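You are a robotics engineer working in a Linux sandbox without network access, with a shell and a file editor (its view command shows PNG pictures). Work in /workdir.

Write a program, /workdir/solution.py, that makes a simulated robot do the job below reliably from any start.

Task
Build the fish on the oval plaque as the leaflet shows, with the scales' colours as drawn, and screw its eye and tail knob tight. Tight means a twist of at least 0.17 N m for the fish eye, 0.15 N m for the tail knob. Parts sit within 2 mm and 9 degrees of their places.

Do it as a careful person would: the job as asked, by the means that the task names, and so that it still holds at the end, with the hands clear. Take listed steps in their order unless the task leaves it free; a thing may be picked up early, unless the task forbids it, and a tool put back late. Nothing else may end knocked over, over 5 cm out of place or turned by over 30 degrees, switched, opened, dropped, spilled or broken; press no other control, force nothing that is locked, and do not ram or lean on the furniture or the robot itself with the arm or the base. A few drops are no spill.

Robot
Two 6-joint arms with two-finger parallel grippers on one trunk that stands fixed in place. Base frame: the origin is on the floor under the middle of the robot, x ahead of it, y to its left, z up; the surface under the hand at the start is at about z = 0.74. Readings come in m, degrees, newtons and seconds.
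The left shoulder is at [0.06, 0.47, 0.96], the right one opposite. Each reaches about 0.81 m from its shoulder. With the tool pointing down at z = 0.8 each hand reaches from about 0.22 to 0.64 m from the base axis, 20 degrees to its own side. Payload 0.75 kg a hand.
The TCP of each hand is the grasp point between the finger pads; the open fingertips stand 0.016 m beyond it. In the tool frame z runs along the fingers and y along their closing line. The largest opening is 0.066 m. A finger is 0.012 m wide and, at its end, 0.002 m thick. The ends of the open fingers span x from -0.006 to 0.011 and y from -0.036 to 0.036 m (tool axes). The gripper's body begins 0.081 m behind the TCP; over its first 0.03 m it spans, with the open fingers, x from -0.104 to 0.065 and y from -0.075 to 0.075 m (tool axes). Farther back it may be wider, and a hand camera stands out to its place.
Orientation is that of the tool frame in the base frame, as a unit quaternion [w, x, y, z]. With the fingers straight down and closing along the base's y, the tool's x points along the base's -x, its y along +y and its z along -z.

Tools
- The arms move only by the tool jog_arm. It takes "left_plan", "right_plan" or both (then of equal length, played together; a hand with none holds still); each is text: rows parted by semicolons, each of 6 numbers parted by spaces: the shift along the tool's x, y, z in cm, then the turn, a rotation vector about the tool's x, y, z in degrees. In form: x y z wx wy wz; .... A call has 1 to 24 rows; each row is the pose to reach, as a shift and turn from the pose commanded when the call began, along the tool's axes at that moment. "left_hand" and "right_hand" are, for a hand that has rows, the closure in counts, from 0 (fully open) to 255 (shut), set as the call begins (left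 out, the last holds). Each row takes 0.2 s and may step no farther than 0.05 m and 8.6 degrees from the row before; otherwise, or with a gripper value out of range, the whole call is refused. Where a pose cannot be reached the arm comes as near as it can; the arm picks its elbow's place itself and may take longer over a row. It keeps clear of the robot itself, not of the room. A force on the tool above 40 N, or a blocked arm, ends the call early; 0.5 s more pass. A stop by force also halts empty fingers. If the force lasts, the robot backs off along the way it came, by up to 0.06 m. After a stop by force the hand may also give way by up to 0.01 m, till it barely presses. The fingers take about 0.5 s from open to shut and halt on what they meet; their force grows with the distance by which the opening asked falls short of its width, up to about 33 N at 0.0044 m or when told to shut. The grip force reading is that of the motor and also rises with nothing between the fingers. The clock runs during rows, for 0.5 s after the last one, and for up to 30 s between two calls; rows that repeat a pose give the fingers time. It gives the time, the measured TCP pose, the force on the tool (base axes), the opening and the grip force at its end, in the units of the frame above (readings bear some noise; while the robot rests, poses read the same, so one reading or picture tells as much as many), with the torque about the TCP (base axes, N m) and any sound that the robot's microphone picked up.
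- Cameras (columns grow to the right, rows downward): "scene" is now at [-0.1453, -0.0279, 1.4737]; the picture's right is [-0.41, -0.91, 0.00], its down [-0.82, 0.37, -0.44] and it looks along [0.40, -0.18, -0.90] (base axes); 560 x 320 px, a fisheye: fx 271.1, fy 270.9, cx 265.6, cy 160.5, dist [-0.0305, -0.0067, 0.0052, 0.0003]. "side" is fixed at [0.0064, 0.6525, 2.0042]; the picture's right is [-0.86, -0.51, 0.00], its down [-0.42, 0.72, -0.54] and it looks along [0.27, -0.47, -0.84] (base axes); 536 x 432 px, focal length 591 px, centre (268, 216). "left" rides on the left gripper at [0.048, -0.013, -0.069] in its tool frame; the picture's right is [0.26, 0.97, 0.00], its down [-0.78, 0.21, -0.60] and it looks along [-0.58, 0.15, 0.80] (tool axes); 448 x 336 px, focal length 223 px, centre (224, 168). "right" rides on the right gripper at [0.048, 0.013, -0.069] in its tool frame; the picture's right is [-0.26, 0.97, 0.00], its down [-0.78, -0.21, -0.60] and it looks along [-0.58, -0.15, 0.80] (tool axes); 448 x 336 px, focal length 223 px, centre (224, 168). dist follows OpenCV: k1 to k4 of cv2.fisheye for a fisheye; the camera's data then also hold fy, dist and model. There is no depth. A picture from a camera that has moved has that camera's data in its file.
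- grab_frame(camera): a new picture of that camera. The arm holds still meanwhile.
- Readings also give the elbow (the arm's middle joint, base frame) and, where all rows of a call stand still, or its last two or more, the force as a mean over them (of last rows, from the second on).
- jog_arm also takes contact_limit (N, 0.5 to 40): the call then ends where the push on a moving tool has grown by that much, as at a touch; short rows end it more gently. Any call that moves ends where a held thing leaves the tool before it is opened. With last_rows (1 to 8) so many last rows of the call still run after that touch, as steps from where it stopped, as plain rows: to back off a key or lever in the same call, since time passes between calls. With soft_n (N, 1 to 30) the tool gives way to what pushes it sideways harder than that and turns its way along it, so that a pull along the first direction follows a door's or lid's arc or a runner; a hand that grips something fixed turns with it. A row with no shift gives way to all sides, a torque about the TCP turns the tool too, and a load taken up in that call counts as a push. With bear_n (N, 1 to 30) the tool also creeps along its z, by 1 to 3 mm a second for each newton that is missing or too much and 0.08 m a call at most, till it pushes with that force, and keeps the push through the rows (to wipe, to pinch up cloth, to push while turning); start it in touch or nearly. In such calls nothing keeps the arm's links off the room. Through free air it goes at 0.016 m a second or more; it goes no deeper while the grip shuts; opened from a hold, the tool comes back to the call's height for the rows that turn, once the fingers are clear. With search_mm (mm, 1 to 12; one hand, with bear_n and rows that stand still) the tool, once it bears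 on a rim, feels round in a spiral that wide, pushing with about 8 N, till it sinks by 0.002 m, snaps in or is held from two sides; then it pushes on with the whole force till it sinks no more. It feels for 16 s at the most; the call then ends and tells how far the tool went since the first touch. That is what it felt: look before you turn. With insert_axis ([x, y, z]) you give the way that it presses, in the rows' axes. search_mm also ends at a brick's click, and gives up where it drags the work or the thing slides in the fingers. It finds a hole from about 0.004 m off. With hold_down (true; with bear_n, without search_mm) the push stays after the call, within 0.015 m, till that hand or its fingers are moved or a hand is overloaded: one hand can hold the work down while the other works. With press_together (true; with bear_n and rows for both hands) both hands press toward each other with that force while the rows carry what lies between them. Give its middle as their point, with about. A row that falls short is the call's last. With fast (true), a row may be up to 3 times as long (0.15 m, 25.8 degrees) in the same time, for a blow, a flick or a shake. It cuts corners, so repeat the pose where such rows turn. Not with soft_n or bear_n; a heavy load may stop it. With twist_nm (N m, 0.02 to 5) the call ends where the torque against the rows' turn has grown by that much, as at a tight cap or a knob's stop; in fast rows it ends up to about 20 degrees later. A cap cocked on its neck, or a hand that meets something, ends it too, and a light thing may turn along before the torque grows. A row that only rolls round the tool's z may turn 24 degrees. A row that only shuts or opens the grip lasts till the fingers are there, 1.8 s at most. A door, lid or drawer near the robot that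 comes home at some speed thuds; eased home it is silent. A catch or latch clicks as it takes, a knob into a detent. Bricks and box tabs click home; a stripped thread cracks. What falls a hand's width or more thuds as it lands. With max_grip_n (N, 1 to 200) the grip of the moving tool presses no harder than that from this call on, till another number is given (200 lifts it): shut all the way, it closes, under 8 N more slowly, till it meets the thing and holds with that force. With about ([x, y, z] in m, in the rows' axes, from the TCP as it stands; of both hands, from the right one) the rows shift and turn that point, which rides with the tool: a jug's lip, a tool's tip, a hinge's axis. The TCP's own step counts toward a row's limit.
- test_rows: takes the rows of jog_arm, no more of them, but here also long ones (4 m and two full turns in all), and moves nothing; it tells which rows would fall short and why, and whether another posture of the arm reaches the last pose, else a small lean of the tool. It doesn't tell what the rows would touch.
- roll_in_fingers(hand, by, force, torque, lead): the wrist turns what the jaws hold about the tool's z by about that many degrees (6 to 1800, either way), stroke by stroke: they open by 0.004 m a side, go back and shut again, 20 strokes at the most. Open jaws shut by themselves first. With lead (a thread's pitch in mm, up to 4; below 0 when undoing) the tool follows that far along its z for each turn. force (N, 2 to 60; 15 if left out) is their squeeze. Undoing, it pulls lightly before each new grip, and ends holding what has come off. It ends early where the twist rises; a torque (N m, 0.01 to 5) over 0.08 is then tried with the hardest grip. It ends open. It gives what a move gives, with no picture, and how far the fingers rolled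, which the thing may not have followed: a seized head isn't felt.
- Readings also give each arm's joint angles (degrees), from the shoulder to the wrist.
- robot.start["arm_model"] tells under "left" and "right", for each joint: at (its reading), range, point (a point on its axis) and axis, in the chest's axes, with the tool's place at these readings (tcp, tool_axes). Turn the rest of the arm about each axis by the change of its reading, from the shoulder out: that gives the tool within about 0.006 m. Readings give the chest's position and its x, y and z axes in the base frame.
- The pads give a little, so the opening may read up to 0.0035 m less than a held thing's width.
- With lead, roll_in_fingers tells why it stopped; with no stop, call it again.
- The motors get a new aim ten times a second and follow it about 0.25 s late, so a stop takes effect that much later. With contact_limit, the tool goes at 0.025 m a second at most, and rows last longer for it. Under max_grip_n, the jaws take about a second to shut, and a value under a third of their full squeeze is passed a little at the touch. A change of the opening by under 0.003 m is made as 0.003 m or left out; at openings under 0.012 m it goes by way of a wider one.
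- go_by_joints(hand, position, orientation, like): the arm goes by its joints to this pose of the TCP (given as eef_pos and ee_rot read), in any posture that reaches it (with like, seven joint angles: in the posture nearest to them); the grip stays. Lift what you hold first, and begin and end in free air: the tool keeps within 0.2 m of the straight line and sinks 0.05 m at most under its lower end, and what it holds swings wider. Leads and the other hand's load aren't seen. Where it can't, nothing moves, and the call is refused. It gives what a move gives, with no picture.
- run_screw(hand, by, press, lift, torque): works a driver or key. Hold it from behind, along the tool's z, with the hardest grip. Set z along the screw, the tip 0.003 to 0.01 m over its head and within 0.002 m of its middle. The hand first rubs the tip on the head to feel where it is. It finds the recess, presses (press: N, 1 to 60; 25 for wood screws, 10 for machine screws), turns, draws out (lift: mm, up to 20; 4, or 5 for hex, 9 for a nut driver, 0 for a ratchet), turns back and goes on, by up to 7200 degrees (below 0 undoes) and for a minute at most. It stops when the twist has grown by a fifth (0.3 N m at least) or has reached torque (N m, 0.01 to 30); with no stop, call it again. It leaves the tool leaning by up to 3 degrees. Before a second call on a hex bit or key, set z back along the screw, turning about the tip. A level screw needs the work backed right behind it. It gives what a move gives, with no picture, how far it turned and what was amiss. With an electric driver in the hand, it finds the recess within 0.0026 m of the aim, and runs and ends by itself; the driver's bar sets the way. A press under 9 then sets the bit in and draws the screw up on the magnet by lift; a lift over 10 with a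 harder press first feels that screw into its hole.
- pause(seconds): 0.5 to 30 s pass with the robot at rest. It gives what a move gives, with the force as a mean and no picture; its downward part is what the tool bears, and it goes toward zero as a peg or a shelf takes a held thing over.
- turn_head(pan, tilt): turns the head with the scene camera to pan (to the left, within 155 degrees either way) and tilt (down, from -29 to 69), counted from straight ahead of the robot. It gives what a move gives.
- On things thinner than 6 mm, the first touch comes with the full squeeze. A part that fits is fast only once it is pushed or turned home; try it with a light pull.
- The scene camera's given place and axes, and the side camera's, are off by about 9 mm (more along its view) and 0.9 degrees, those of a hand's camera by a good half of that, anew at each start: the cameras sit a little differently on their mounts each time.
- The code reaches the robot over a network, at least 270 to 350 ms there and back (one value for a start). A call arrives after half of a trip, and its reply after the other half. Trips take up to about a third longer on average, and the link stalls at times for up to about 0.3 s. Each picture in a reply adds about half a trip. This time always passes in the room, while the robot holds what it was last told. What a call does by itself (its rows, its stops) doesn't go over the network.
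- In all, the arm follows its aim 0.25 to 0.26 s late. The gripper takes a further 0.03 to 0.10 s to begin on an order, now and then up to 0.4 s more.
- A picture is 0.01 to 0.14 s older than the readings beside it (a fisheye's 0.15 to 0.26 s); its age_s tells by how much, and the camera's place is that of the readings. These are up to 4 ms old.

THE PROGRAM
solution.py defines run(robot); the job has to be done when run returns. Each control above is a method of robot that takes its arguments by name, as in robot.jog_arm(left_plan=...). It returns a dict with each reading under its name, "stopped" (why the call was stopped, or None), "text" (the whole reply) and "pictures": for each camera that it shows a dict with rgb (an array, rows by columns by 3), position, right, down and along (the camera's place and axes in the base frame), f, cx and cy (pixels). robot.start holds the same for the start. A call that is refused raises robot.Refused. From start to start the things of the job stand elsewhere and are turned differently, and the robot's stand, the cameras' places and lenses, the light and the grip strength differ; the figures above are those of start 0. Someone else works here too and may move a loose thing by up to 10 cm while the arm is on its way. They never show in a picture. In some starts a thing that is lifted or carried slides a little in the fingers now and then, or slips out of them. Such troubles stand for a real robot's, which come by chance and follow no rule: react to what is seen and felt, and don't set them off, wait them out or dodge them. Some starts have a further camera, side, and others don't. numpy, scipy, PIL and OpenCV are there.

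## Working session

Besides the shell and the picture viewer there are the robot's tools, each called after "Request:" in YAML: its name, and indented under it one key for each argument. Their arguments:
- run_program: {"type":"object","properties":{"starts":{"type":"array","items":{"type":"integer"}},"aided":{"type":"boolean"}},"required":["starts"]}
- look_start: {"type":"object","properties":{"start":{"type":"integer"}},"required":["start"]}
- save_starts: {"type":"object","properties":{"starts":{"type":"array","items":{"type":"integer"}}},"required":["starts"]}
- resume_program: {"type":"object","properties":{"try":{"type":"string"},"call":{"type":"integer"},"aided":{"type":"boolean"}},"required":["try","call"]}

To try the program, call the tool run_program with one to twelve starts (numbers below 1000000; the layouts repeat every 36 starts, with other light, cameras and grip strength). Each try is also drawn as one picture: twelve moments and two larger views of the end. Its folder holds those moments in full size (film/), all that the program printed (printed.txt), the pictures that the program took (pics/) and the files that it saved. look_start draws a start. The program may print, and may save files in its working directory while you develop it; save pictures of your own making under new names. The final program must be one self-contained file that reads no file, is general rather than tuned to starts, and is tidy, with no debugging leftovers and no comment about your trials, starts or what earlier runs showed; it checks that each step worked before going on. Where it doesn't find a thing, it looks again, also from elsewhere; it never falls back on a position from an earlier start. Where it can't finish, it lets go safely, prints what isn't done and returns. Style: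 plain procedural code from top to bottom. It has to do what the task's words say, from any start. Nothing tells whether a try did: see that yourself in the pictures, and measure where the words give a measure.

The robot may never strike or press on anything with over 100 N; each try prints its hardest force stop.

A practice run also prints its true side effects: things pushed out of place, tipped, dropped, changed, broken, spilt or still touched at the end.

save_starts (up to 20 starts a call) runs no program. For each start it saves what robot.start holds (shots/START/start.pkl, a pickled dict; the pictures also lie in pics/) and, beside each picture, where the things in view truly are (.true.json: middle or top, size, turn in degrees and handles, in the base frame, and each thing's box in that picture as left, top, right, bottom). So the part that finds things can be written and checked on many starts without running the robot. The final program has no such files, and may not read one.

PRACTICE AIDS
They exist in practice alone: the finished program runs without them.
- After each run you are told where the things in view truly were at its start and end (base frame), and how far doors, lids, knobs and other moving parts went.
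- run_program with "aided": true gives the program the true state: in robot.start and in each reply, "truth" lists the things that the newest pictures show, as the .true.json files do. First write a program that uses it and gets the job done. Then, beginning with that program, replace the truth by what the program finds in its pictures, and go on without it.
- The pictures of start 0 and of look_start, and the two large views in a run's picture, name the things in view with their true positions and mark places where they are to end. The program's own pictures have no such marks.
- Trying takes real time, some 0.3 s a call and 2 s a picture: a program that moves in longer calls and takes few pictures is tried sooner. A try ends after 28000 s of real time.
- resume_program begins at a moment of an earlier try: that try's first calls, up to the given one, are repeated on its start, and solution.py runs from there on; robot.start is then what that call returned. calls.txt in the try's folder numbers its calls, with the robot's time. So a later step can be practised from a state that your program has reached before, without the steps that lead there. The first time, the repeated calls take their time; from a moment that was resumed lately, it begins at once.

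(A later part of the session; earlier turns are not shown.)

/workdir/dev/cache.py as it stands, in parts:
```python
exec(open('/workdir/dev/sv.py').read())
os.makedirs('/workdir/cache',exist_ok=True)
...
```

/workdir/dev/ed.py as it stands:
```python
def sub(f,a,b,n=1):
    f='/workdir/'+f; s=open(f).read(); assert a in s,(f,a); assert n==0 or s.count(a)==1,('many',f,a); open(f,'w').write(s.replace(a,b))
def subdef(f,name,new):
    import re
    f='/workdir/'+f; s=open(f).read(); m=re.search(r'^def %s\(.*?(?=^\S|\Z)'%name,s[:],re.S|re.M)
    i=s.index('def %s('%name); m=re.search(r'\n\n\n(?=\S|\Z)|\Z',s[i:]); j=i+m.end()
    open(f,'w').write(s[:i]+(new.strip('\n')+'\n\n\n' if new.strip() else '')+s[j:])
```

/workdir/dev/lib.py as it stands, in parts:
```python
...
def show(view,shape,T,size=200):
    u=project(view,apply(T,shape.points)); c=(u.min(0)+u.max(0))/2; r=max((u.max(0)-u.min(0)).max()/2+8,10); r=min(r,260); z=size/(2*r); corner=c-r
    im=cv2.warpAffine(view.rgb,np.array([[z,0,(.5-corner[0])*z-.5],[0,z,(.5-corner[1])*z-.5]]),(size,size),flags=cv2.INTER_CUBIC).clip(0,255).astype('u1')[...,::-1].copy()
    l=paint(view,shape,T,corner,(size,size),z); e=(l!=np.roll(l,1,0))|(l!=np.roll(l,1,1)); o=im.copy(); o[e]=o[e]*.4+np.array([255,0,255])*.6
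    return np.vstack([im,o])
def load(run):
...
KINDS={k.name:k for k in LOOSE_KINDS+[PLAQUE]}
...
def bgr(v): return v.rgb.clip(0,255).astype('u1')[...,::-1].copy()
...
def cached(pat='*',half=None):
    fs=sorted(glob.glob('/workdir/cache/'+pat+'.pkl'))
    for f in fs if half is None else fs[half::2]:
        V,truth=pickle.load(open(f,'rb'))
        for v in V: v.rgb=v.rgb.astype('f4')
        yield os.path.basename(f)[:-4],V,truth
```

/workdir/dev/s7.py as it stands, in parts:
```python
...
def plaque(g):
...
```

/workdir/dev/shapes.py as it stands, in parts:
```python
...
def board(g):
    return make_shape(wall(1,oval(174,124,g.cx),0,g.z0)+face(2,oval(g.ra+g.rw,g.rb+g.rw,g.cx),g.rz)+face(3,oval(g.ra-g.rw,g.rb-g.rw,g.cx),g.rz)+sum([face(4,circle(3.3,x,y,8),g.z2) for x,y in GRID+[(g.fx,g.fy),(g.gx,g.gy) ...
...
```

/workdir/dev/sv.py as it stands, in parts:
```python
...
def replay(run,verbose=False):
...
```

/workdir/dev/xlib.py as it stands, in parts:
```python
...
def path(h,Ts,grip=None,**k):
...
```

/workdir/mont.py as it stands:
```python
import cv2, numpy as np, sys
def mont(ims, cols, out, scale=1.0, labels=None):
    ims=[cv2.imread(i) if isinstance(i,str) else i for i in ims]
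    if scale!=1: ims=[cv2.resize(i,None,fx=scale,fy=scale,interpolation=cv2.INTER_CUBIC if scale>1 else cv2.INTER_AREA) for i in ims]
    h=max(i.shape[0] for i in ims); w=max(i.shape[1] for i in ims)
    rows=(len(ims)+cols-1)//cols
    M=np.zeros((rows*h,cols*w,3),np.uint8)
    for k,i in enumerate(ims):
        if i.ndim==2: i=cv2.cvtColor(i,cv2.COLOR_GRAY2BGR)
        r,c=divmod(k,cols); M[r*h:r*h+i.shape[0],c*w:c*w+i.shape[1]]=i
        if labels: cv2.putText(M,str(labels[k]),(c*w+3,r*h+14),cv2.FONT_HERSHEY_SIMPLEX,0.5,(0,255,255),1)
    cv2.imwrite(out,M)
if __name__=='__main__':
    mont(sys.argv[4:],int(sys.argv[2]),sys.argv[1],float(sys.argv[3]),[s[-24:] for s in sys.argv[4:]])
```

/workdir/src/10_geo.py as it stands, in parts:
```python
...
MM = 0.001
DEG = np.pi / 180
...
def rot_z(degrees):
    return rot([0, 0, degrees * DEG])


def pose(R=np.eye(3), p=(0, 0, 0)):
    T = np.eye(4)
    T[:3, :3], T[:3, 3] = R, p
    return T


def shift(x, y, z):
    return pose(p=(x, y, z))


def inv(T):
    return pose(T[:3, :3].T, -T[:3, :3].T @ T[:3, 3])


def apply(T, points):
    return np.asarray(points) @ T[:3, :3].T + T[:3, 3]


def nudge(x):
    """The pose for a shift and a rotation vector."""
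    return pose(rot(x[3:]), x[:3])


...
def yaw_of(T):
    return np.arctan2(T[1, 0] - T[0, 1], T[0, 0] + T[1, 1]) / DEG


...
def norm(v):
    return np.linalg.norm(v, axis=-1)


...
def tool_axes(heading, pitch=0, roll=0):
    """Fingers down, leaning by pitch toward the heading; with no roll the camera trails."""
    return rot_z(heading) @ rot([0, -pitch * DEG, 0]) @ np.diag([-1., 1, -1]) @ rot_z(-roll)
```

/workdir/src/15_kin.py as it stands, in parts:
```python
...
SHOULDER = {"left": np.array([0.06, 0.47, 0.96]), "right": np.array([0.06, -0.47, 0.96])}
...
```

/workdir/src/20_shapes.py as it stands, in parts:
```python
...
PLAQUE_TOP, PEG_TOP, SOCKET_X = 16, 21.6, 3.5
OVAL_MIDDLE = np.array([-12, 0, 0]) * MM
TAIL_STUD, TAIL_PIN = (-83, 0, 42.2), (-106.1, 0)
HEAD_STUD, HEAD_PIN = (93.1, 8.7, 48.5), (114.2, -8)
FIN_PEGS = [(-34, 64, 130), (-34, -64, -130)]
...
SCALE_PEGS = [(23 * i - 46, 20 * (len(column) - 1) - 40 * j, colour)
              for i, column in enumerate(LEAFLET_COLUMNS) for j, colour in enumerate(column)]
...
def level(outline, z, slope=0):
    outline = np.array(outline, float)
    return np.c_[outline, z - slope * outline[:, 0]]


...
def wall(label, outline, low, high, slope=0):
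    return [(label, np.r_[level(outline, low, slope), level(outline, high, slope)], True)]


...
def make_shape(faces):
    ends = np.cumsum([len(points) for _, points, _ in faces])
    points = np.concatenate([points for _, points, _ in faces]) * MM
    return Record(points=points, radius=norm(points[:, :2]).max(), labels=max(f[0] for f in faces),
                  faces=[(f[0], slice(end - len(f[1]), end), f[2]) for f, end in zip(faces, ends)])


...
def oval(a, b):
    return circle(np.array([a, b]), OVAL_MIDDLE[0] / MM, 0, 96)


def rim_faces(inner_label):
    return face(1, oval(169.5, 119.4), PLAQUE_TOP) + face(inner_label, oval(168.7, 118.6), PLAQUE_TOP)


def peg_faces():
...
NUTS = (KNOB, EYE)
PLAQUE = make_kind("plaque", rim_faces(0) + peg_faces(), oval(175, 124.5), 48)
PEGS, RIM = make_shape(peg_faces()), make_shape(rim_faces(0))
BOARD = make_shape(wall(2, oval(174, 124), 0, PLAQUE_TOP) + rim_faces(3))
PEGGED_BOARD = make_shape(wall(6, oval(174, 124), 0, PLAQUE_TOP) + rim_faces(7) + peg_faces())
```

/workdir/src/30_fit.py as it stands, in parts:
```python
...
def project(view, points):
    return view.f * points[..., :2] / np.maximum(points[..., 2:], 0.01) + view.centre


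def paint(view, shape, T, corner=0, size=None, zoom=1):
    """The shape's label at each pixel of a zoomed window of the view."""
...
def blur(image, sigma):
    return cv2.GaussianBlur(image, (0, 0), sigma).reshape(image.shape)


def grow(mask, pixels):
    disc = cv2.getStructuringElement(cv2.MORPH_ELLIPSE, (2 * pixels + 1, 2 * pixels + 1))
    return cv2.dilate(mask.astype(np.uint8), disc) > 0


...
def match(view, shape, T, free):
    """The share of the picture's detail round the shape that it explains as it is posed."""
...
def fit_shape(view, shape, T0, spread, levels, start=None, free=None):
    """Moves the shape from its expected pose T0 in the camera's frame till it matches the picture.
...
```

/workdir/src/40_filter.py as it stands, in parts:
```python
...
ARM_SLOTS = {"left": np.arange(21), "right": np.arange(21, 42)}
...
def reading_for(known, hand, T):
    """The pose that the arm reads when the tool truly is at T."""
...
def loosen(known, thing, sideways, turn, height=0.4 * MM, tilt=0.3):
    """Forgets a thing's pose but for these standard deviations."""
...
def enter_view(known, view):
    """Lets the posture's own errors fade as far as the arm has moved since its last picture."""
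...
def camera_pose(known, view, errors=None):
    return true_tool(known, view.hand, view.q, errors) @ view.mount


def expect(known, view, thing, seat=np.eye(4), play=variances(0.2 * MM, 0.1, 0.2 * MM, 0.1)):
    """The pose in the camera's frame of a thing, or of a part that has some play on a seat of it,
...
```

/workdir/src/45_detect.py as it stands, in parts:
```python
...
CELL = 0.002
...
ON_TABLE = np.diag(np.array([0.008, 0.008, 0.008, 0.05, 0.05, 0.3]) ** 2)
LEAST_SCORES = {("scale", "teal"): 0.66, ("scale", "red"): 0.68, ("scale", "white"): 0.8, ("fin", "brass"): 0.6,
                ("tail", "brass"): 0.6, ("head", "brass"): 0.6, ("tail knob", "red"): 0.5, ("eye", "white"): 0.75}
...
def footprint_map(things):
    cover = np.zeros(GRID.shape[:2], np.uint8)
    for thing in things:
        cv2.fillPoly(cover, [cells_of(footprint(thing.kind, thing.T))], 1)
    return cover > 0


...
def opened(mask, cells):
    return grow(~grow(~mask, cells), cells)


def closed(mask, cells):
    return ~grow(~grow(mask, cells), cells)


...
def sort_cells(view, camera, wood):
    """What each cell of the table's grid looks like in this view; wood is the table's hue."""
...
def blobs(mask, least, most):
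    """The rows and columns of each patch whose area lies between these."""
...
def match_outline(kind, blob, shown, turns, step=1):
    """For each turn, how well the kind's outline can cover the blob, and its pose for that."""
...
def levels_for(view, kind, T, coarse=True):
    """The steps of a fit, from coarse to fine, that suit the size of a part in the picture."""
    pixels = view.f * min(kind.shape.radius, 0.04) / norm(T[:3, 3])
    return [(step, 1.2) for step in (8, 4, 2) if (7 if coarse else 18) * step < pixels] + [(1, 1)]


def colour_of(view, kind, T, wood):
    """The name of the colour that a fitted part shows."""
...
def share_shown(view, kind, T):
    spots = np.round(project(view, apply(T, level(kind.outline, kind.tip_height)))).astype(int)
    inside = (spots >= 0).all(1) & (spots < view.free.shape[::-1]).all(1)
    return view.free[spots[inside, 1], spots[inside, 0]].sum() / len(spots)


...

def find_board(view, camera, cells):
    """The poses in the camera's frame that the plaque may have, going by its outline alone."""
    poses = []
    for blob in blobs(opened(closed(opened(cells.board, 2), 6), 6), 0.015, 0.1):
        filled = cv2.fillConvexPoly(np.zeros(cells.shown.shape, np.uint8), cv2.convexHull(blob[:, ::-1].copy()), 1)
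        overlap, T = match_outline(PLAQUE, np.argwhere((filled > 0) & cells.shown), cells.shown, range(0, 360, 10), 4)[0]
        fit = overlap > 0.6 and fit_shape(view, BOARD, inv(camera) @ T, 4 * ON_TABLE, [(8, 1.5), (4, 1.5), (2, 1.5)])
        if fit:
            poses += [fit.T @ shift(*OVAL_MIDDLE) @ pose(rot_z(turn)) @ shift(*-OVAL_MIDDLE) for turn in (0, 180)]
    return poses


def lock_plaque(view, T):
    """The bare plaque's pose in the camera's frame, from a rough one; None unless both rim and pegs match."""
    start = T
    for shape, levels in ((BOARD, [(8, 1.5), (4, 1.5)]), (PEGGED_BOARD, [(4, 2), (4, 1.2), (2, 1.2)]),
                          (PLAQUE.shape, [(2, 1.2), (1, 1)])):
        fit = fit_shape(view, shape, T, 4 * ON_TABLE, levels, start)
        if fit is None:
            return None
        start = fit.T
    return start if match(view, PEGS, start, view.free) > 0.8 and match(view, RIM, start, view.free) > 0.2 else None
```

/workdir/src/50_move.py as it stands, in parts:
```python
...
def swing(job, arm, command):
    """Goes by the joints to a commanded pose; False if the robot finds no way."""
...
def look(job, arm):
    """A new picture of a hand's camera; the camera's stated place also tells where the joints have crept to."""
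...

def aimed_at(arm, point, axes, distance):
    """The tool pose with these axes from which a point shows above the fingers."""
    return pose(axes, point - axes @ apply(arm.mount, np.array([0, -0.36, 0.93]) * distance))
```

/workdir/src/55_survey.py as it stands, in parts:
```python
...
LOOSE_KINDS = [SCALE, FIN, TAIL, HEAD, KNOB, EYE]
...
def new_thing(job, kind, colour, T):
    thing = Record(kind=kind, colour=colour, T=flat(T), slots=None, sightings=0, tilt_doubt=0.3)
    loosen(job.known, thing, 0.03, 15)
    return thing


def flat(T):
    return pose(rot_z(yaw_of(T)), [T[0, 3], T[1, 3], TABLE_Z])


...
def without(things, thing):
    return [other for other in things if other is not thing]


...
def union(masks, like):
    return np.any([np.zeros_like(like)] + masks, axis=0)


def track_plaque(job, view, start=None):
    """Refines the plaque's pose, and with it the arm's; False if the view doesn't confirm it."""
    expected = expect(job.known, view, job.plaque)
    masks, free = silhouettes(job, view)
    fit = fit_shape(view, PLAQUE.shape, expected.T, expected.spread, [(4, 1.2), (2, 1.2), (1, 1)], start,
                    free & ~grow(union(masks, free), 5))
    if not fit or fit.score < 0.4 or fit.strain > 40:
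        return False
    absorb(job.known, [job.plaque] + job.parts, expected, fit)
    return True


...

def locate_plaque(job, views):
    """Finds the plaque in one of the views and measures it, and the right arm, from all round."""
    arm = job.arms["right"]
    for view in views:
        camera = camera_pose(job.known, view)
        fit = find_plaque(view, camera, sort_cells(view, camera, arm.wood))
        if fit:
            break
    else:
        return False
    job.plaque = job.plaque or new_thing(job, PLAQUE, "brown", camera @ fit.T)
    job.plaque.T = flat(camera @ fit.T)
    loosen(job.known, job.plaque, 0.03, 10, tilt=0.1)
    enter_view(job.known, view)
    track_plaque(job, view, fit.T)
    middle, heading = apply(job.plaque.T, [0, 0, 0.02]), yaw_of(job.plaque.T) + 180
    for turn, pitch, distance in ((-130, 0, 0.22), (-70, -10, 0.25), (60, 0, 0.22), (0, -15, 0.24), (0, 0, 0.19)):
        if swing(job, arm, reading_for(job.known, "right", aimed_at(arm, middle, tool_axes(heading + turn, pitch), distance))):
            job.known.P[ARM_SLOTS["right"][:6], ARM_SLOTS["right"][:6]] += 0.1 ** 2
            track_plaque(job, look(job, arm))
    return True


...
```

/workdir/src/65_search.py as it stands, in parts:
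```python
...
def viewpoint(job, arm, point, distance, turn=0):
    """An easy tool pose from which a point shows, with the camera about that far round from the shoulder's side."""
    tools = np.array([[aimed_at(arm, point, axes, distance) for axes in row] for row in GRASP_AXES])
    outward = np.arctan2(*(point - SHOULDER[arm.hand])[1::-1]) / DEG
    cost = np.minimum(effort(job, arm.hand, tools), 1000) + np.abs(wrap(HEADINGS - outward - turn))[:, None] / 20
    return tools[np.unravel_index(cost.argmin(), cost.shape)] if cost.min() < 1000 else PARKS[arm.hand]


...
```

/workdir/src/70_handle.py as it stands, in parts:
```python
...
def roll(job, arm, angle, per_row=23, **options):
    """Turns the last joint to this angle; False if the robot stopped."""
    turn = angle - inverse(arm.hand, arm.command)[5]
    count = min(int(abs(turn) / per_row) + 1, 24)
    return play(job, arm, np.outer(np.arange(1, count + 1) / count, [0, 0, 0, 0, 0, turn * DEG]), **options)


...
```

```bash
cd /workdir && python3 - <<'E'
import sys; sys.path.insert(0,'dev')
from ed import *
subdef('src/45_detect.py','find_board','''
def find_boards(view, camera, wood):
    """Where the plaque may lie going by its outline alone, each pose with its merit."""
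    cells, boards = sort_cells(view, camera, wood), []
    for blob in blobs(opened(closed(opened(cells.board, 2), 6), 6), 0.015, 0.1):
        filled = cv2.fillConvexPoly(np.zeros(cells.shown.shape, np.uint8), cv2.convexHull(blob[:, ::-1].copy()), 1)
        overlap, T = match_outline(PLAQUE, np.argwhere((filled > 0) & cells.shown), cells.shown, range(0, 360, 10), 4)[0]
        fit = overlap > 0.6 and fit_shape(view, BOARD, inv(camera) @ T, 4 * ON_TABLE, [(8, 1.5), (4, 1.5), (2, 1.5)])
        if fit:
            boards.append((fit.score * overlap * len(blob) ** 0.5, camera @ fit.T))
    return boards


def turned_board(T, turn):
    return T @ shift(*OVAL_MIDDLE) @ pose(rot_z(turn)) @ shift(*-OVAL_MIDDLE)
''')
subdef('src/55_survey.py','locate_plaque','''
def circle_round(job, arm, point):
    """Pictures of a point from several sides."""
    views = []
    for turn, pitch, distance in ((-80, 0, 0.22), (-20, -10, 0.25), (110, 0, 0.22), (50, -15, 0.24), (50, 0, 0.19)):
        tool = aimed_at(arm, point, tool_axes(bearing(arm, point) + turn, pitch), distance)
        if swing(job, arm, reading_for(job.known, arm.hand, tool)):
            views.append(look(job, arm))
    return views


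def measure_plaque(job, views, board):
    """Measures the plaque, and with it the arm, from views of a board; False if that isn't the plaque."""
    tries = ((view, lock_plaque(view, inv(camera_pose(job.known, view)) @ turned_board(board, turn)))
             for turn in (0, 180, 7, 187, -7, 173) for view in views)
    first, T = next(((view, T) for view, T in tries if T is not None), (None, None))
    if first is None:
        return False
    job.plaque = new_thing(job, PLAQUE, "brown", camera_pose(job.known, first) @ T)
    loosen(job.known, job.plaque, 0.03, 10, tilt=0.1)
    for view in [first] + without(views, first):
        job.known.P[ARM_SLOTS[view.hand][:6], ARM_SLOTS[view.hand][:6]] += 0.1 ** 2
        enter_view(job.known, view)
        start = T if view is first else lock_plaque(view, expect(job.known, view, job.plaque).T)
        if start is not None:
            track_plaque(job, view, start)
    return True


def locate_plaque(job, views):
    """Takes a closer look at the likeliest boards in these views till one is the plaque."""
    arm = job.arms["right"]
    boards = [board for view in views for board in find_boards(view, camera_pose(job.known, view), arm.wood)]
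    return any(measure_plaque(job, circle_round(job, arm, apply(flat(T), OVAL_MIDDLE + [0, 0, 0.02])), flat(T))
               for _, T in sorted(boards, key=lambda board: -board[0])[:3])
''')
sub('src/55_survey.py','''[(4, 1.2), (2, 1.2), (1, 1)], start,
                    free & ~grow(union(masks, free), 5))''','''levels, start, free & ~grow(union(masks, free), 5))''')
sub('src/55_survey.py','''    fit = fit_shape(view, PLAQUE.shape, expected.T''','''    levels = [(4, 1.2), (2, 1.2), (1, 1)] if start is None else [(1, 1)]
    fit = fit_shape(view, PLAQUE.shape, expected.T''')
sub('src/50_move.py','def aimed_at(','''def bearing(arm, point):
    """The heading from the arm's shoulder to a point."""
    return np.arctan2(*(point - SHOULDER[arm.hand])[1::-1]) / DEG


def aimed_at(''')
sub('src/65_search.py','''    outward = np.arctan2(*(point - SHOULDER[arm.hand])[1::-1]) / DEG
''','')
sub('src/65_search.py','HEADINGS - outward - turn','HEADINGS - bearing(arm, point) - turn')
E
cat > dev/p3.py <<'E'
exec(open('/workdir/dev/sv.py').read())
_ab=absorb; S=[]
def absorb(k,t,e,f): S.append('%.2f/%.0f'%(f.score,f.strain)); _ab(k,t,e,f)
def take_stock(*a): pass
def chart(*a): pass
for f in sorted(glob.glob('/workdir/cache/*.pkl'))[int(sys.argv[1])::2]:
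    run=os.path.basename(f)[:-4]; S.clear(); job=replay(run); t=[t for t in job.truth if 'plaque' in t['name']][0]
    print(run,job.ok and (apply(job.plaque.T,OVAL_MIDDLE)[:2]-t['centre'][:2])*1e3,*S,flush=True)
    pickle.dump((job.known,job.plaque.T,job.plaque.slots),open('/workdir/cache/'+run+'.k','wb'))
E
time (python3 dev/p3.py 0 > /tmp/a.txt & python3 dev/p3.py 1 > /tmp/b.txt; wait); sort /tmp/a.txt /tmp/b.txt
```

```text
012_start1 [  1.95 -11.27] 0.81/3 0.82/1 0.85/2 0.80/1 0.79/0
013_start11 [ 4.87 -1.32] 0.82/0 0.87/2 0.86/1 0.82/0 0.79/1
013_start21 [-2.61 -6.09] 0.87/4 0.85/2 0.88/1 0.80/1 0.81/1
013_start5 [ 8.38 -5.45] 0.82/1 0.82/1 0.81/1 0.81/0 0.79/0
013_start9 [-4.96 -7.38] 0.79/4 0.73/9
014_start13 [0.88 5.17] 0.82/0 0.84/2 0.85/2 0.83/1 0.80/1
020_start14 [ 4.97 -9.7 ] 0.82/4 0.82/2 0.85/1 0.80/1
020_start2 [ 4.02 -2.44] 0.86/0 0.86/0 0.83/1 0.82/0 0.78/0
020_start20 [ 18.78 -11.66] 0.75/3 0.76/5 0.73/1
020_start27 [-4.79 11.61] 0.79/3 0.78/1 0.80/2 0.63/16
020_start3 [-7.49  4.39] 0.79/1 0.80/0 0.78/3 0.81/2 0.80/2
020_start9 [-2.42 -6.98] 0.84/3 0.81/1 0.88/1 0.83/0 0.83/1
021_start36 [-5.25 -0.69] 0.66/3 0.84/26 0.84/23 0.81/11 0.79/6
021_start37 [  3.66 -10.29] 0.82/3 0.83/1 0.86/1 0.84/1 0.79/1
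021_start40 [7.28 5.99] 0.75/4 0.75/1 0.76/2 0.75/1 0.71/1
021_start41 [ 7.15 -5.63] 0.76/1 0.74/1 0.77/1 0.79/1 0.78/0
021_start42 [0.12 0.05] 0.86/0 0.87/1 0.88/1 0.87/1 0.82/1
021_start43 [-8.17 10.65] 0.82/3 0.86/1 0.85/1 0.84/0 0.81/1
021_start44 [-0.12 -3.04] 0.82/0 0.82/2 0.84/1 0.79/1
021_start46 [ 2.42 -4.83] 0.72/2 0.77/27 0.76/21 0.78/10 0.78/5
021_start47 [ 4.46 -2.47] 0.84/0 0.85/1 0.87/0 0.82/1 0.82/1
021_start48 [ 7.06 -2.26] 0.83/0 0.82/1 0.78/3 0.76/5
021_start49 [1.31 3.58] 0.79/0 0.82/0 0.82/2 0.83/0 0.82/1
021_start51 [12.01  1.25] 0.72/2 0.73/1 0.75/2 0.75/1
real	1m25.283s
user	2m24.679s
sys	0m2.962s
```

```bash
cd /workdir && python3 - <<'E'
import sys; sys.path.insert(0,'dev')
from ed import *
subdef('src/45_detect.py','lock_plaque','''
def lock_plaque(view, T):
    """The bare plaque's fit from a rough pose in the camera's frame; None unless both rim and pegs match."""
    stages = [(BOARD, [(8, 1.5), (4, 1.5)]), (PEGGED_BOARD, [(4, 2), (4, 1.2), (2, 1.2)]),
              (PLAQUE.shape, [(4, 1.5), (2, 2), (2, 1.2), (1, 1)])]
    fits = []
    for first in range(len(stages)):
        fit = Record(T=T)
        for shape, levels in stages[first:]:
            fit = fit and fit_shape(view, shape, T, ON_TABLE * (1 if first else 4), levels, fit.T)
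        if fit and match(view, PEGS, fit.T, view.free) > 0.8 and match(view, RIM, fit.T, view.free) > 0.25:
            fits.append(fit)
    return max(fits, key=lambda fit: fit.score, default=None)
''')
subdef('src/55_survey.py','measure_plaque','''
def measure_plaque(job, views, board):
    """Measures the plaque, and with it the arm, from views of a board; False if that isn't the plaque."""
    for turn in (0, 180, 7, 187, -7, 173):
        fits = [lock_plaque(view, inv(camera_pose(job.known, view)) @ turned_board(board, turn)) for view in views]
        if any(fits):
            break
    else:
        return False
    first, best = max(zip(views, fits), key=lambda pair: match(pair[0], RIM, pair[1].T, pair[0].free) if pair[1] else 0)
    job.plaque = new_thing(job, PLAQUE, "brown", camera_pose(job.known, first) @ best.T)
    loosen(job.known, job.plaque, 0.03, 10, tilt=0.1)
    for view in [first] + without(views, first):
        job.known.P[ARM_SLOTS[view.hand][:6], ARM_SLOTS[view.hand][:6]] += 0.1 ** 2
        enter_view(job.known, view)
        fit = best if view is first else lock_plaque(view, expect(job.known, view, job.plaque).T)
        if fit:
            track_plaque(job, view, fit.T)
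    return True
''')
E
time (python3 dev/p3.py 0 > /tmp/a.txt & python3 dev/p3.py 1 > /tmp/b.txt; wait); sort /tmp/a.txt /tmp/b.txt
```

```text
012_start1 [ 0.9  -9.98] 0.86/3 0.84/1 0.83/1 0.79/1 0.80/1
013_start11 [ 4.04 -0.49] 0.87/0 0.84/1 0.87/1 0.83/0 0.79/1
013_start21 [-2.67 -5.72] 0.87/4 0.83/2 0.87/1 0.84/1 0.81/1
013_start5 [ 7.71 -4.49] 0.82/1 0.81/0 0.83/1 0.82/1 0.78/0
013_start9 [ 1.23 -5.39] 0.81/4 0.80/1 0.89/2
014_start13 [1.24 4.33] 0.84/0 0.82/2 0.85/2 0.84/1 0.80/1
020_start14 [  6.61 -10.47] 0.86/4 0.80/1 0.83/1 0.80/1 0.79/0
020_start2 [-94.5  -11.58] 0.57/28
020_start20 [15.88 -9.33] 0.79/3 0.78/2 0.78/1 0.76/1 0.74/0
020_start27 [-4.3 12.5] 0.78/3 0.78/1 0.79/3 0.75/6 0.76/1
020_start3 [-4.09 73.51] 0.55/17
020_start9 [-2.56 -6.82] 0.84/3 0.84/1 0.89/1 0.80/1 0.83/2
021_start36 [-4.28 -0.94] 0.79/1 0.83/0 0.84/3 0.85/0 0.82/1
021_start37 [ 9.97 37.64] 0.50/2
021_start40 [6.92 6.  ] 0.77/4 0.73/2 0.74/2 0.71/1
021_start41 [17.62 -8.43] 0.79/5 0.80/25 0.75/4
021_start42 [ 0.27 -0.26] 0.88/0 0.87/1 0.87/1 0.87/1 0.82/1
021_start43 [-7.77  9.75] 0.86/3 0.82/0 0.85/2 0.84/0 0.80/1
021_start44 [-0.77 -2.16] 0.85/0 0.80/3 0.82/1 0.82/0 0.80/1
021_start46 [-11.89  10.08] 0.77/6 0.76/2 0.79/2 0.77/1
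021_start47 [ 3.82 -2.04] 0.87/0 0.86/1 0.86/0 0.81/1 0.82/1
021_start48 [ 4.59 -1.78] 0.85/1 0.84/0 0.83/1 0.76/1 0.78/1
021_start49 [1.49 3.01] 0.83/0 0.77/0 0.82/2 0.83/1 0.81/2
021_start51 [10.11  2.32] 0.76/3 0.71/1 0.74/2 0.74/1 0.73/0
real	4m44.188s
user	8m10.524s
sys	0m6.793s
```

```bash
cd /workdir && python3 - <<'E'
import sys; sys.path.insert(0,'dev')
from ed import *
subdef('src/45_detect.py','lock_plaque','''
def bright_dots(view):
    """The pixels of the sixty clearest small bright spots."""
    grey = blur(np.log(view.rgb.mean(2) + 30), 2.5)
    xx, xy, yy = (cv2.Sobel(grey, -1, 2 - order, order) for order in range(3))
    dots = (xx * yy - xy * xy) * (xx < 0) * ~grow(~view.free, 4)
    rows, columns = np.nonzero((dots > 0) & (dots == cv2.dilate(dots, np.ones((9, 9)))))
    return np.c_[columns, rows][np.argsort(-dots[rows, columns])[:60]].astype(float)


def lock_plaque(view, T):
    """The bare plaque's fit by the pattern of its pegs, from a rough pose in the camera's frame
    that may be half a turn off; None if they don't show."""
    pegs = level([peg[:2] for peg in SCALE_PEGS + FIN_PEGS + [TAIL_PIN, HEAD_PIN]], PEG_TOP) * MM
    dots, camera = bright_dots(view), inv(T)
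    rays = np.c_[(dots - view.centre) / view.f, np.ones(len(dots))] @ camera[:3, :3].T
    spots = camera[:3, 3] + rays * (pegs[0, 2] - camera[2, 3]) / rays[:, 2:]
    best = np.ones((len(pegs), 1))
    for turn in np.r_[-21:22:3, 159:202:3]:
        apart = spots - apply(pose(rot_z(turn)), pegs)[:, None]
        tries = [norm(apart - move) for move in apart[norm(apart) < 0.08]]
        best = min(tries + [best], key=lambda misses: np.minimum(misses.min(1), 0.008).sum())
    hit = best.min(1) < 0.006
    if hit.sum() < 8:
        return None
    _, turn, place = cv2.solvePnP(pegs[hit], (dots[best.argmin(1)[hit]] - view.centre) / view.f, np.eye(3), None,
                                  flags=cv2.SOLVEPNP_SQPNP)
    T = nudge(np.r_[place, turn].ravel())
    fit = fit_shape(view, PLAQUE.shape, T, ON_TABLE, [(4, 1.5), (2, 1.5), (1, 1)], T)
    if fit and match(view, RIM, fit.T, view.free) > 0.2:
        return Record(T=fit.T, merit=hit.sum() + fit.score)
    return None
''')
subdef('src/45_detect.py','turned_board','')
sub('src/20_shapes.py','''PEGS, RIM = make_shape(peg_faces()), make_shape(rim_faces(0))''','RIM = make_shape(rim_faces(0))')
sub('src/20_shapes.py','''PEGGED_BOARD = make_shape(wall(6, oval(174, 124), 0, PLAQUE_TOP) + rim_faces(7) + peg_faces())
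''','')
subdef('src/55_survey.py','measure_plaque','''
def measure_plaque(job, views, board):
    """Measures the plaque, and with it the arm, from views of a board; False if that isn't the plaque."""
    fits = [(view, lock_plaque(view, inv(camera_pose(job.known, view)) @ board)) for view in views]
    fits = sorted([(view, fit) for view, fit in fits if fit], key=lambda pair: -pair[1].merit)
    for view, fit in fits:
        if job.plaque is None:
            job.plaque = new_thing(job, PLAQUE, "brown", camera_pose(job.known, view) @ fit.T)
            loosen(job.known, job.plaque, 0.03, 10, tilt=0.1)
        job.known.P[ARM_SLOTS[view.hand][:6], ARM_SLOTS[view.hand][:6]] += 0.1 ** 2
        enter_view(job.known, view)
        track_plaque(job, view, fit.T)
    return bool(fits)
''')
sub('dev/p3.py','def take_stock','''_l=lock_plaque
def lock_plaque(v,T):
    f=_l(v,T); S.append(f and '%.1f'%f.merit); return f
def take_stock''')
E
time (python3 dev/p3.py 0 > /tmp/a.txt & python3 dev/p3.py 1 > /tmp/b.txt; wait); sort /tmp/a.txt /tmp/b.txt
```

```text
012_start1 [ 0.5  -8.71] 14.8 16.8 13.9 15.8 15.8 0.83/3 0.80/1 0.81/1 0.82/1 0.86/0
013_start11 [ 4.83 -1.03] 14.8 16.9 16.9 15.9 15.8 0.85/0 0.87/1 0.86/1 0.81/1 0.83/1
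013_start21 [-1.69 -7.01] 14.9 15.9 14.9 15.8 12.8 0.87/4 0.81/2 0.88/0 0.84/2 0.81/1
013_start5 [ 7.59 -4.48] 14.8 16.8 14.8 15.8 15.8 0.82/1 0.78/1 0.81/0 0.83/1 0.82/1
013_start9 [-0.45 -6.82] None 13.8 16.8 None None 0.81/4 0.80/2
014_start13 [1.09 4.9 ] 14.8 17.9 15.9 16.9 14.8 0.86/0 0.84/2 0.85/1 0.84/2
020_start14 [ 4.99 -9.43] 15.8 17.8 None 16.9 14.8 0.84/4 0.81/2 0.81/1 0.80/0
020_start2 [ 9.23 -7.5 ] 15.7 17.8 15.7 16.8 15.7 0.86/0 0.82/0 0.74/39 0.74/10
020_start20 [ 16.64 -10.35] 15.9 17.9 13.9 16.7 15.8 0.77/3 0.74/2 0.83/2 0.79/1 0.75/1
020_start27 [-4.1  10.05] 14.8 14.8 16.8 15.8 13.8 0.80/3 0.79/1 0.78/1 0.78/0
020_start3 [-6.97  3.03] 16.8 17.9 14.7 16.9 15.8 0.79/1 0.81/3 0.80/1 0.80/3 0.75/3
020_start9 [-2.31 -7.65] 14.8 17.8 15.9 16.8 15.9 0.85/3 0.80/1 0.88/0 0.83/1 0.86/1
021_start36 [-2.11 -3.08] 17.8 16.9 10.9 14.8 10.8 0.83/1 0.85/2 0.82/1 0.84/1 0.81/1
021_start37 [  3.44 -10.18] 15.8 17.9 14.9 16.8 15.8 0.84/3 0.83/1 0.83/3 0.83/0 0.87/1
021_start40 [5.9  8.11] 15.7 16.7 13.8 15.7 13.7 0.75/3 0.75/1 0.84/4 0.77/1 0.69/0
021_start41 [22.86 -6.53] 15.8 14.6 14.7 16.7 14.8 0.73/5 0.78/3 0.65/7
021_start42 [ 0.75 -0.55] 14.9 17.9 15.9 15.9 15.8 0.86/0 0.89/1 0.87/1 0.83/0 0.87/1
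021_start43 [-6.84  8.42] 14.9 16.9 14.7 16.9 14.8 0.85/2 0.84/1 0.84/1 0.81/1 0.87/1
021_start44 [-1.77 -1.51] 15.8 17.8 14.8 16.9 14.8 0.82/0 0.82/1 0.83/3 0.85/2 0.80/1
021_start46 [-14.43  10.  ] 14.8 16.7 None 16.9 13.7 0.78/4 0.64/21 0.79/12 0.80/5
021_start47 [ 4.33 -2.63] 14.9 16.9 14.9 15.8 15.7 0.86/0 0.82/1 0.88/0 0.85/1
021_start48 [10.74 -7.61] 15.8 16.8 15.8 15.8 15.6 0.83/0 0.86/1 0.84/1 0.76/0 0.66/39
021_start49 [1.8  4.15] 14.8 17.9 15.9 16.9 15.8 0.82/0 0.84/1 0.82/2 0.81/4
021_start51 [13.76  3.07] 15.7 None 15.8 16.8 14.9 0.80/3 0.75/1 0.69/39 0.89/6
real	0m52.896s
user	1m39.779s
sys	0m2.110s
```

```bash
cd /workdir && cat > /tmp/c.py <<'E'
exec(open('/workdir/dev/lib.py').read())
ims=[];lab=[]
for pat in ('021_start41','021_start46','021_start51'):
  for run,V,truth in cached(pat):
    t=[t for t in truth if 'plaque' in t['name']][0]; P0=pose(rot_z(t['yaw']),t['centre'][:2]+[.74])@shift(*-OVAL_MIDDLE)
    fs=[(v,lock_plaque(v,inv(v.C)@P0)) for v in V[15:20]]; fs=sorted([p for p in fs if p[1]],key=lambda p:p[1].merit%1)[:1]
    for v,f in fs:
        im=cv2.resize(bgr(v),None,fx=2,fy=2,interpolation=cv2.INTER_CUBIC); l=paint(v,PLAQUE.shape,f.T,0,(896,672),2); e=(l!=np.roll(l,1,0))|(l!=np.roll(l,1,1)); e&=(np.add.outer(np.arange(672),np.arange(896))//6%2==0); im[e]=(255,0,255)
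        ims.append(im[:500]); lab.append('%s %.2f'%(run,f.merit))
mont(ims,2,'/workdir/v/a.png',1,lab)
E
python3 /tmp/c.py
```

```text
(no output)
```

View /workdir/v/a.png

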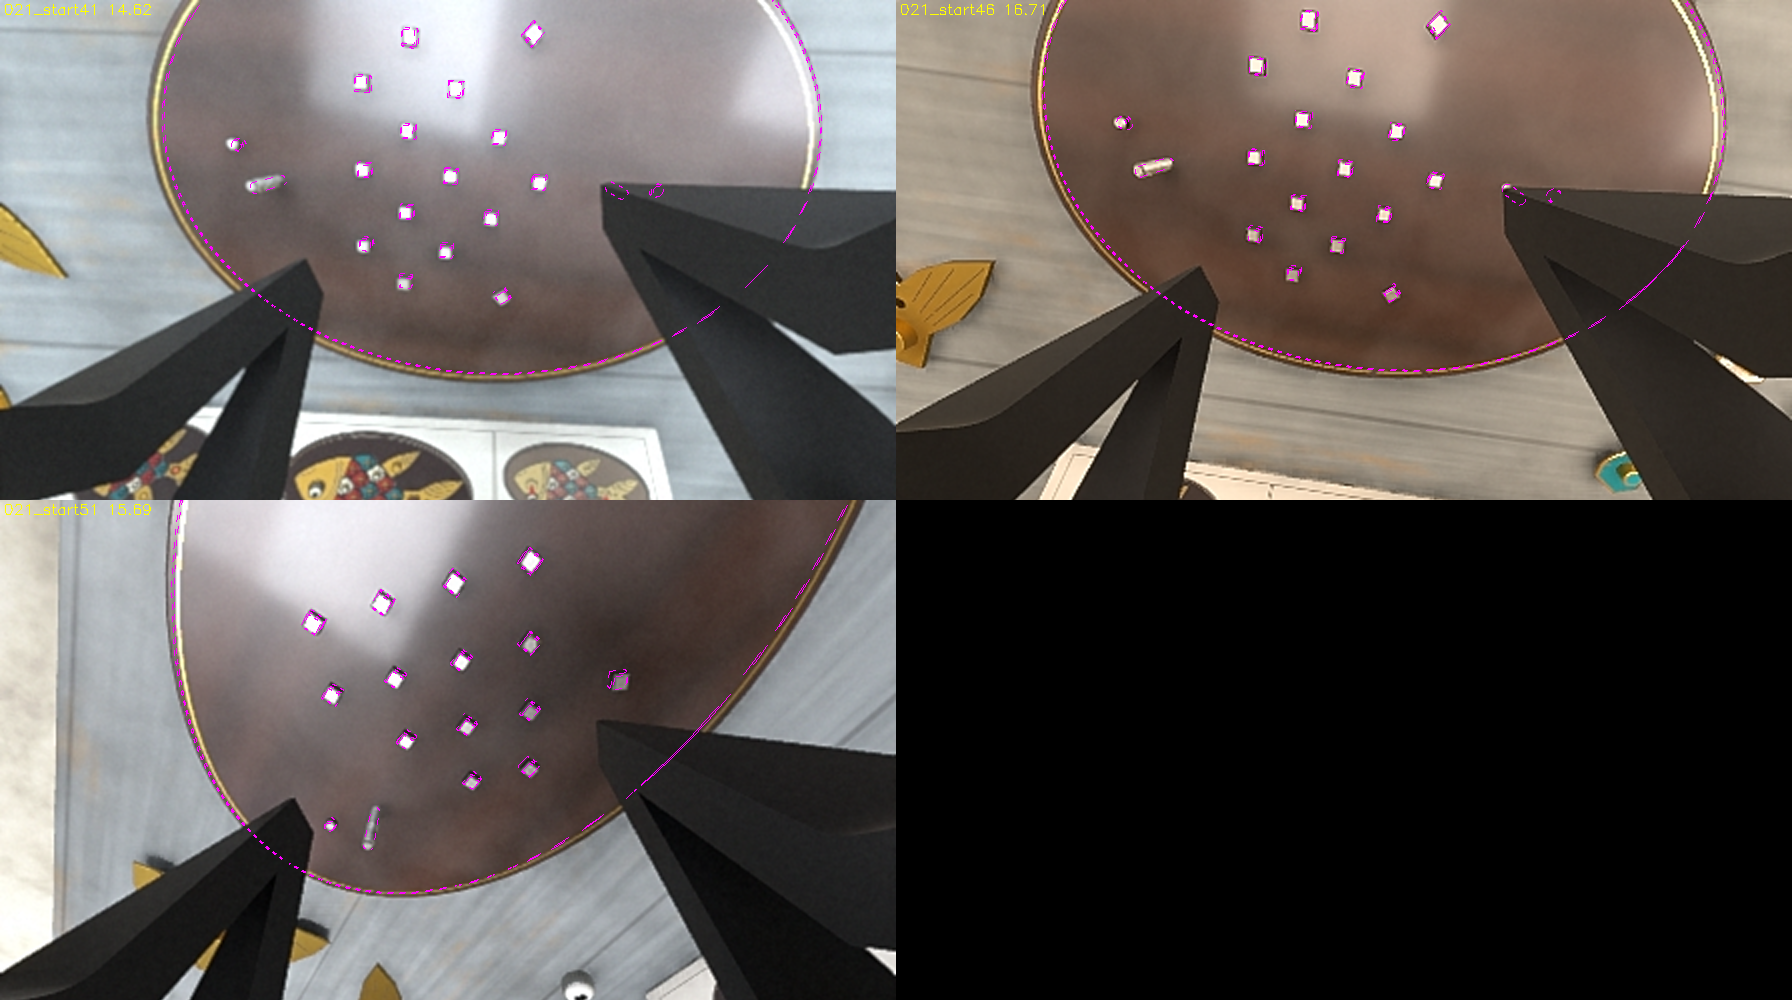

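```bash
cd /workdir && python3 - <<'E'
import sys; sys.path.insert(0,'dev')
from ed import *
sub('src/20_shapes.py','RIM = make_shape(rim_faces(0))','''PEGS, RIM = make_shape(peg_faces()), make_shape(rim_faces(0))''')
sub('src/45_detect.py','''    fit = fit_shape(view, PLAQUE.shape, T, ON_TABLE, [(4, 1.5), (2, 1.5), (1, 1)], T)
''','''    fit = fit_shape(view, PEGS, T, ON_TABLE, [(2, 1.2), (1, 1)], T)
    fit = fit and fit_shape(view, PLAQUE.shape, T, ON_TABLE, [(1, 1.2), (1, 1)], fit.T)
''')
E
time (python3 dev/p3.py 0 > /tmp/a.txt & python3 dev/p3.py 1 > /tmp/b.txt; wait); sort /tmp/a.txt /tmp/b.txt
```

```text
012_start1 [-0.37 -8.13] 14.8 16.8 13.8 15.8 15.8 0.82/3 0.79/3 0.81/0 0.81/0 0.85/1
013_start11 [ 3.83 -0.05] 14.8 16.9 16.9 15.8 15.8 0.87/0 0.87/1 0.82/0 0.78/1 0.81/1
013_start21 [-2.   -6.84] 14.8 15.9 14.9 15.8 12.8 0.87/4 0.80/2 0.88/1 0.84/2 0.81/1
013_start5 [ 7.29 -4.13] 14.8 16.8 14.9 15.8 15.8 0.82/1 0.80/0 0.79/1 0.83/0 0.80/1
013_start9 [-0.49 -6.46] None 13.8 16.8 None None 0.82/4 0.80/2
014_start13 [1.91 3.81] 14.8 17.8 15.8 16.8 14.8 0.84/0 0.84/2 0.85/1 0.82/2 0.79/1
020_start14 [ 4.92 -9.41] 15.8 17.8 15.8 16.8 14.8 0.81/4 0.80/2 0.81/1 0.86/0 0.81/1
020_start2 [ 3.74 -2.42] 15.8 17.9 15.8 16.8 15.7 0.85/0 0.82/0 0.84/0 0.82/1
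020_start20 [15.24 -8.86] 15.8 17.8 13.8 16.7 15.7 0.77/3 0.73/2 0.77/1 0.73/0 0.75/1
020_start27 [-3.59 11.88] 14.8 14.8 16.8 15.7 13.8 0.80/3 0.74/3 0.80/1 0.78/0 0.81/0
020_start3 [-7.01  3.04] 16.8 17.8 14.8 16.8 15.8 0.78/1 0.81/3 0.77/1 0.80/2 0.78/1
020_start9 [-2.31 -7.16] 14.8 17.8 15.9 16.8 15.8 0.85/3 0.80/2 0.88/1 0.84/1 0.82/1
021_start36 [-2.64 -2.93] 17.8 16.8 10.8 14.8 10.8 0.82/1 0.85/2 0.82/1 0.84/1 0.78/1
021_start37 [ 2.01 -8.36] 15.8 17.8 14.9 16.8 15.8 0.84/3 0.83/1 0.83/0 0.79/1 0.87/1
021_start40 [6.14 6.87] 15.8 16.7 13.8 15.7 13.7 0.75/4 0.74/1 0.75/3 0.78/1 0.69/0
021_start41 [ 7.38 -6.58] 15.8 14.7 14.8 16.8 14.8 0.80/1 0.76/2 0.80/1 0.76/1 0.74/0
021_start42 [ 0.5  -0.34] 14.9 17.9 15.9 15.9 15.8 0.87/0 0.89/1 0.87/1 0.82/0 0.86/1
021_start43 [-6.85  8.24] 14.8 16.9 14.9 16.8 14.8 0.86/2 0.83/1 0.85/0 0.81/0 0.81/1
021_start44 [-1.87 -1.25] 15.8 17.8 14.8 16.8 14.8 0.82/0 0.82/1 0.79/3 0.85/1 0.81/1
021_start46 [-13.36  11.59] 14.8 16.8 13.8 16.8 13.8 0.78/4 0.77/3 0.75/1 0.77/2 0.78/1
021_start47 [ 4.16 -2.46] 14.9 16.9 14.9 15.8 15.8 0.86/0 0.82/1 0.81/0 0.87/1 0.85/0
021_start48 [ 4.81 -2.38] 15.8 16.8 15.8 15.8 15.8 0.83/0 0.81/1 0.77/1 0.76/0
021_start49 [2.03 2.42] 14.8 17.8 15.8 16.8 15.8 0.83/0 0.83/1 0.80/2 0.84/1 0.79/1
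021_start51 [10.71  2.21] 15.7 16.7 15.7 16.7 14.8 0.75/3 0.75/1 0.74/0 0.75/3 0.75/1
real	1m0.230s
user	1m53.253s
sys	0m2.150s
```

```bash
cd /workdir && cat > dev/p4.py <<'E'
exec(open('/workdir/dev/lib.py').read())
OFF={'scale':-5.3,'fin':-13.7,'tail':25}
R=[]
for run,V,truth in cached(half=int(sys.argv[1])):
    K,PT,_=pickle.load(open('/workdir/cache/'+run+'.k','rb')); plaque=Record(kind=PLAQUE,T=PT)
    TT=[(KINDS[k],t['name'].split()[0] if k=='scale' else 'brass',pose(rot_z(t['yaw']),t['centre'][:2]+[.74])@shift(OFF[k]*MM,0,0)) for t in truth for k in OFF if t['name'].endswith(k)]
    for i,v in enumerate(V):
        C=camera_pose(K,v); cells=sort_cells(v,C,v.wood); skip=footprint_map([plaque]); F=[]
        for b,blob in enumerate(blobs(opened(closed(cells.part & ~skip, 2) & cells.shown, 1), 180e-6, 0.012)):
            guesses=[]
            for kind in LOOSE_KINDS:
                if 0.45 < len(blob) * CELL ** 2 / kind.area < 2:
                    guesses += [(o, kind, inv(C) @ T) for o, T in match_outline(kind, blob, cells.shown, [0] if kind in NUTS else range(0, 360, 15))[:4]]
            for o,kind,T in guesses:
                if o > max(0.45, max(g[0] for g in guesses) - 0.12):
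                    f=fit_shape(v, kind.shape, T, ON_TABLE, levels_for(v, kind, T), T)
                    if f: F.append(dict(b=b,o=o,kind=kind.name,T=f.T,W=C@f.T,score=f.score,strain=f.strain,colour=colour_of(v,kind,f.T,v.wood),shown=share_shown(v,kind,f.T)))
        R.append(dict(run=run,i=i,F=F,C=C,truth=[dict(kind=k.name,colour=c,W=W,shown=share_shown(v,k,inv(C)@W),dist=norm((inv(C)@W)[:3,3]),steep=norm((inv(C)@W)[:3,3])/(C[2,3]-.74)) for k,c,W in TT]))
pickle.dump(R,open('/tmp/det%s.pkl'%sys.argv[1],'wb'))
E
time (python3 dev/p4.py 0 & python3 dev/p4.py 1; wait)
cat > dev/p5.py <<'E'
exec(open('/workdir/dev/lib.py').read())
from collections import Counter
R=pickle.load(open('/tmp/det0.pkl','rb'))+pickle.load(open('/tmp/det1.pkl','rb'))
def near(f,t): return norm((f['W']-t['W'])[:2,3])<.04
def good(f,t): return f['kind']==t['kind'] and near(f,t) and abs(yaw_of(inv(f['W'])@t['W']))<20
def crop(v,T,r=.035,size=80):
    c=project(v,T[:3,3]); r=max(r*v.f/T[2,3],8); z=size/2/r
    return cv2.warpAffine(bgr(v),np.array([[z,0,size/2-c[0]*z],[0,z,size/2-c[1]*z]]),(size,size),flags=cv2.INTER_CUBIC)
def sheet(items,name,cols=16):
    ims=[];lab=[];last=None
    for run,i,T,l in sorted(items,key=lambda a:a[:2]):
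        if run!=last: V=next(cached(run))[1]; last=run
        ims.append(crop(V[i],T)); lab.append(l)
    mont(ims,cols,'/workdir/v/%s.png'%name,1,lab)
if sys.argv[0].endswith('p5.py'):
    N=Counter(); S={}
    for r in R:
        for t in r['truth']:
            if t['shown']==1 and t['steep']<2.1:
                g=[f for f in r['F'] if good(f,t)]; a=[f for f in r['F'] if near(f,t)]; f=max(g,key=lambda f:f['score'],default=None)
                why='noblob' if not a else 'nofit' if not g else 'strain' if f['strain']>16 else 'colour' if f['colour']!=t['colour'] else 'score' if f['score']<LEAST_SCORES[t['kind'],t['colour']] else 'ok'
                N[t['kind'],t['colour'],why]+=1
                if f: S.setdefault((t['kind'],t['colour']),[]).append(f['score'])
    for k in S: print(k,{w:c for (a,b,w),c in N.items() if (a,b)==k},np.percentile(S[k],[1,5,20,50]))
E
python3 dev/p5.py
```

```text
('scale', 'red') {'ok': 352, 'score': 47, 'noblob': 11, 'nofit': 20, 'colour': 4} [0.54 0.62 0.73 0.81]
('scale', 'teal') {'nofit': 72, 'ok': 236, 'score': 79, 'noblob': 7} [0.46 0.54 0.63 0.73]
('scale', 'white') {'ok': 233, 'nofit': 25, 'noblob': 11, 'score': 4} [0.8  0.87 0.91 0.94]
('tail', 'brass') {'ok': 65} [0.69 0.71 0.76 0.81]
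('fin', 'brass') {'ok': 133, 'colour': 8, 'nofit': 2} [0.65 0.71 0.75 0.79]
real	2m32.319s
user	4m55.260s
sys	0m0.283s
```

```bash
cd /workdir && cat mont.py; cat > /tmp/c.py <<'E'
exec(open('/workdir/dev/p5.py').read())
I=[]
for r in R:
    for t in r['truth']:
        if t['shown']==1 and t['steep']<2.1:
            g=[f for f in r['F'] if good(f,t)]; a=[f for f in r['F'] if near(f,t)]
            if not g:
                b=max(a,key=lambda f:f['score'],default=None)
                I.append((r['run'],r['i'],inv(r['C'])@(b or t)['W']@shift(0,0,.01),'%s %s'%(r['run'][9:],b and b['kind'][:2]+'%.0f'%(100*b['score']) or '')))
sheet(I,'a',19)
E
python3 /tmp/c.py
```

```text
import cv2, numpy as np, sys
def mont(ims, cols, out, scale=1.0, labels=None):
    ims=[cv2.imread(i) if isinstance(i,str) else i for i in ims]
    if scale!=1: ims=[cv2.resize(i,None,fx=scale,fy=scale,interpolation=cv2.INTER_CUBIC if scale>1 else cv2.INTER_AREA) for i in ims]
    h=max(i.shape[0] for i in ims); w=max(i.shape[1] for i in ims)
    rows=(len(ims)+cols-1)//cols
    M=np.zeros((rows*h,cols*w,3),np.uint8)
    for k,i in enumerate(ims):
        if i.ndim==2: i=cv2.cvtColor(i,cv2.COLOR_GRAY2BGR)
        r,c=divmod(k,cols); M[r*h:r*h+i.shape[0],c*w:c*w+i.shape[1]]=i
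        if labels: cv2.putText(M,str(labels[k]),(c*w+3,r*h+14),cv2.FONT_HERSHEY_SIMPLEX,0.5,(0,255,255),1)
    cv2.imwrite(out,M)
if __name__=='__main__':
    mont(sys.argv[4:],int(sys.argv[2]),sys.argv[1],float(sys.argv[3]),[s[-24:] for s in sys.argv[4:]])
```

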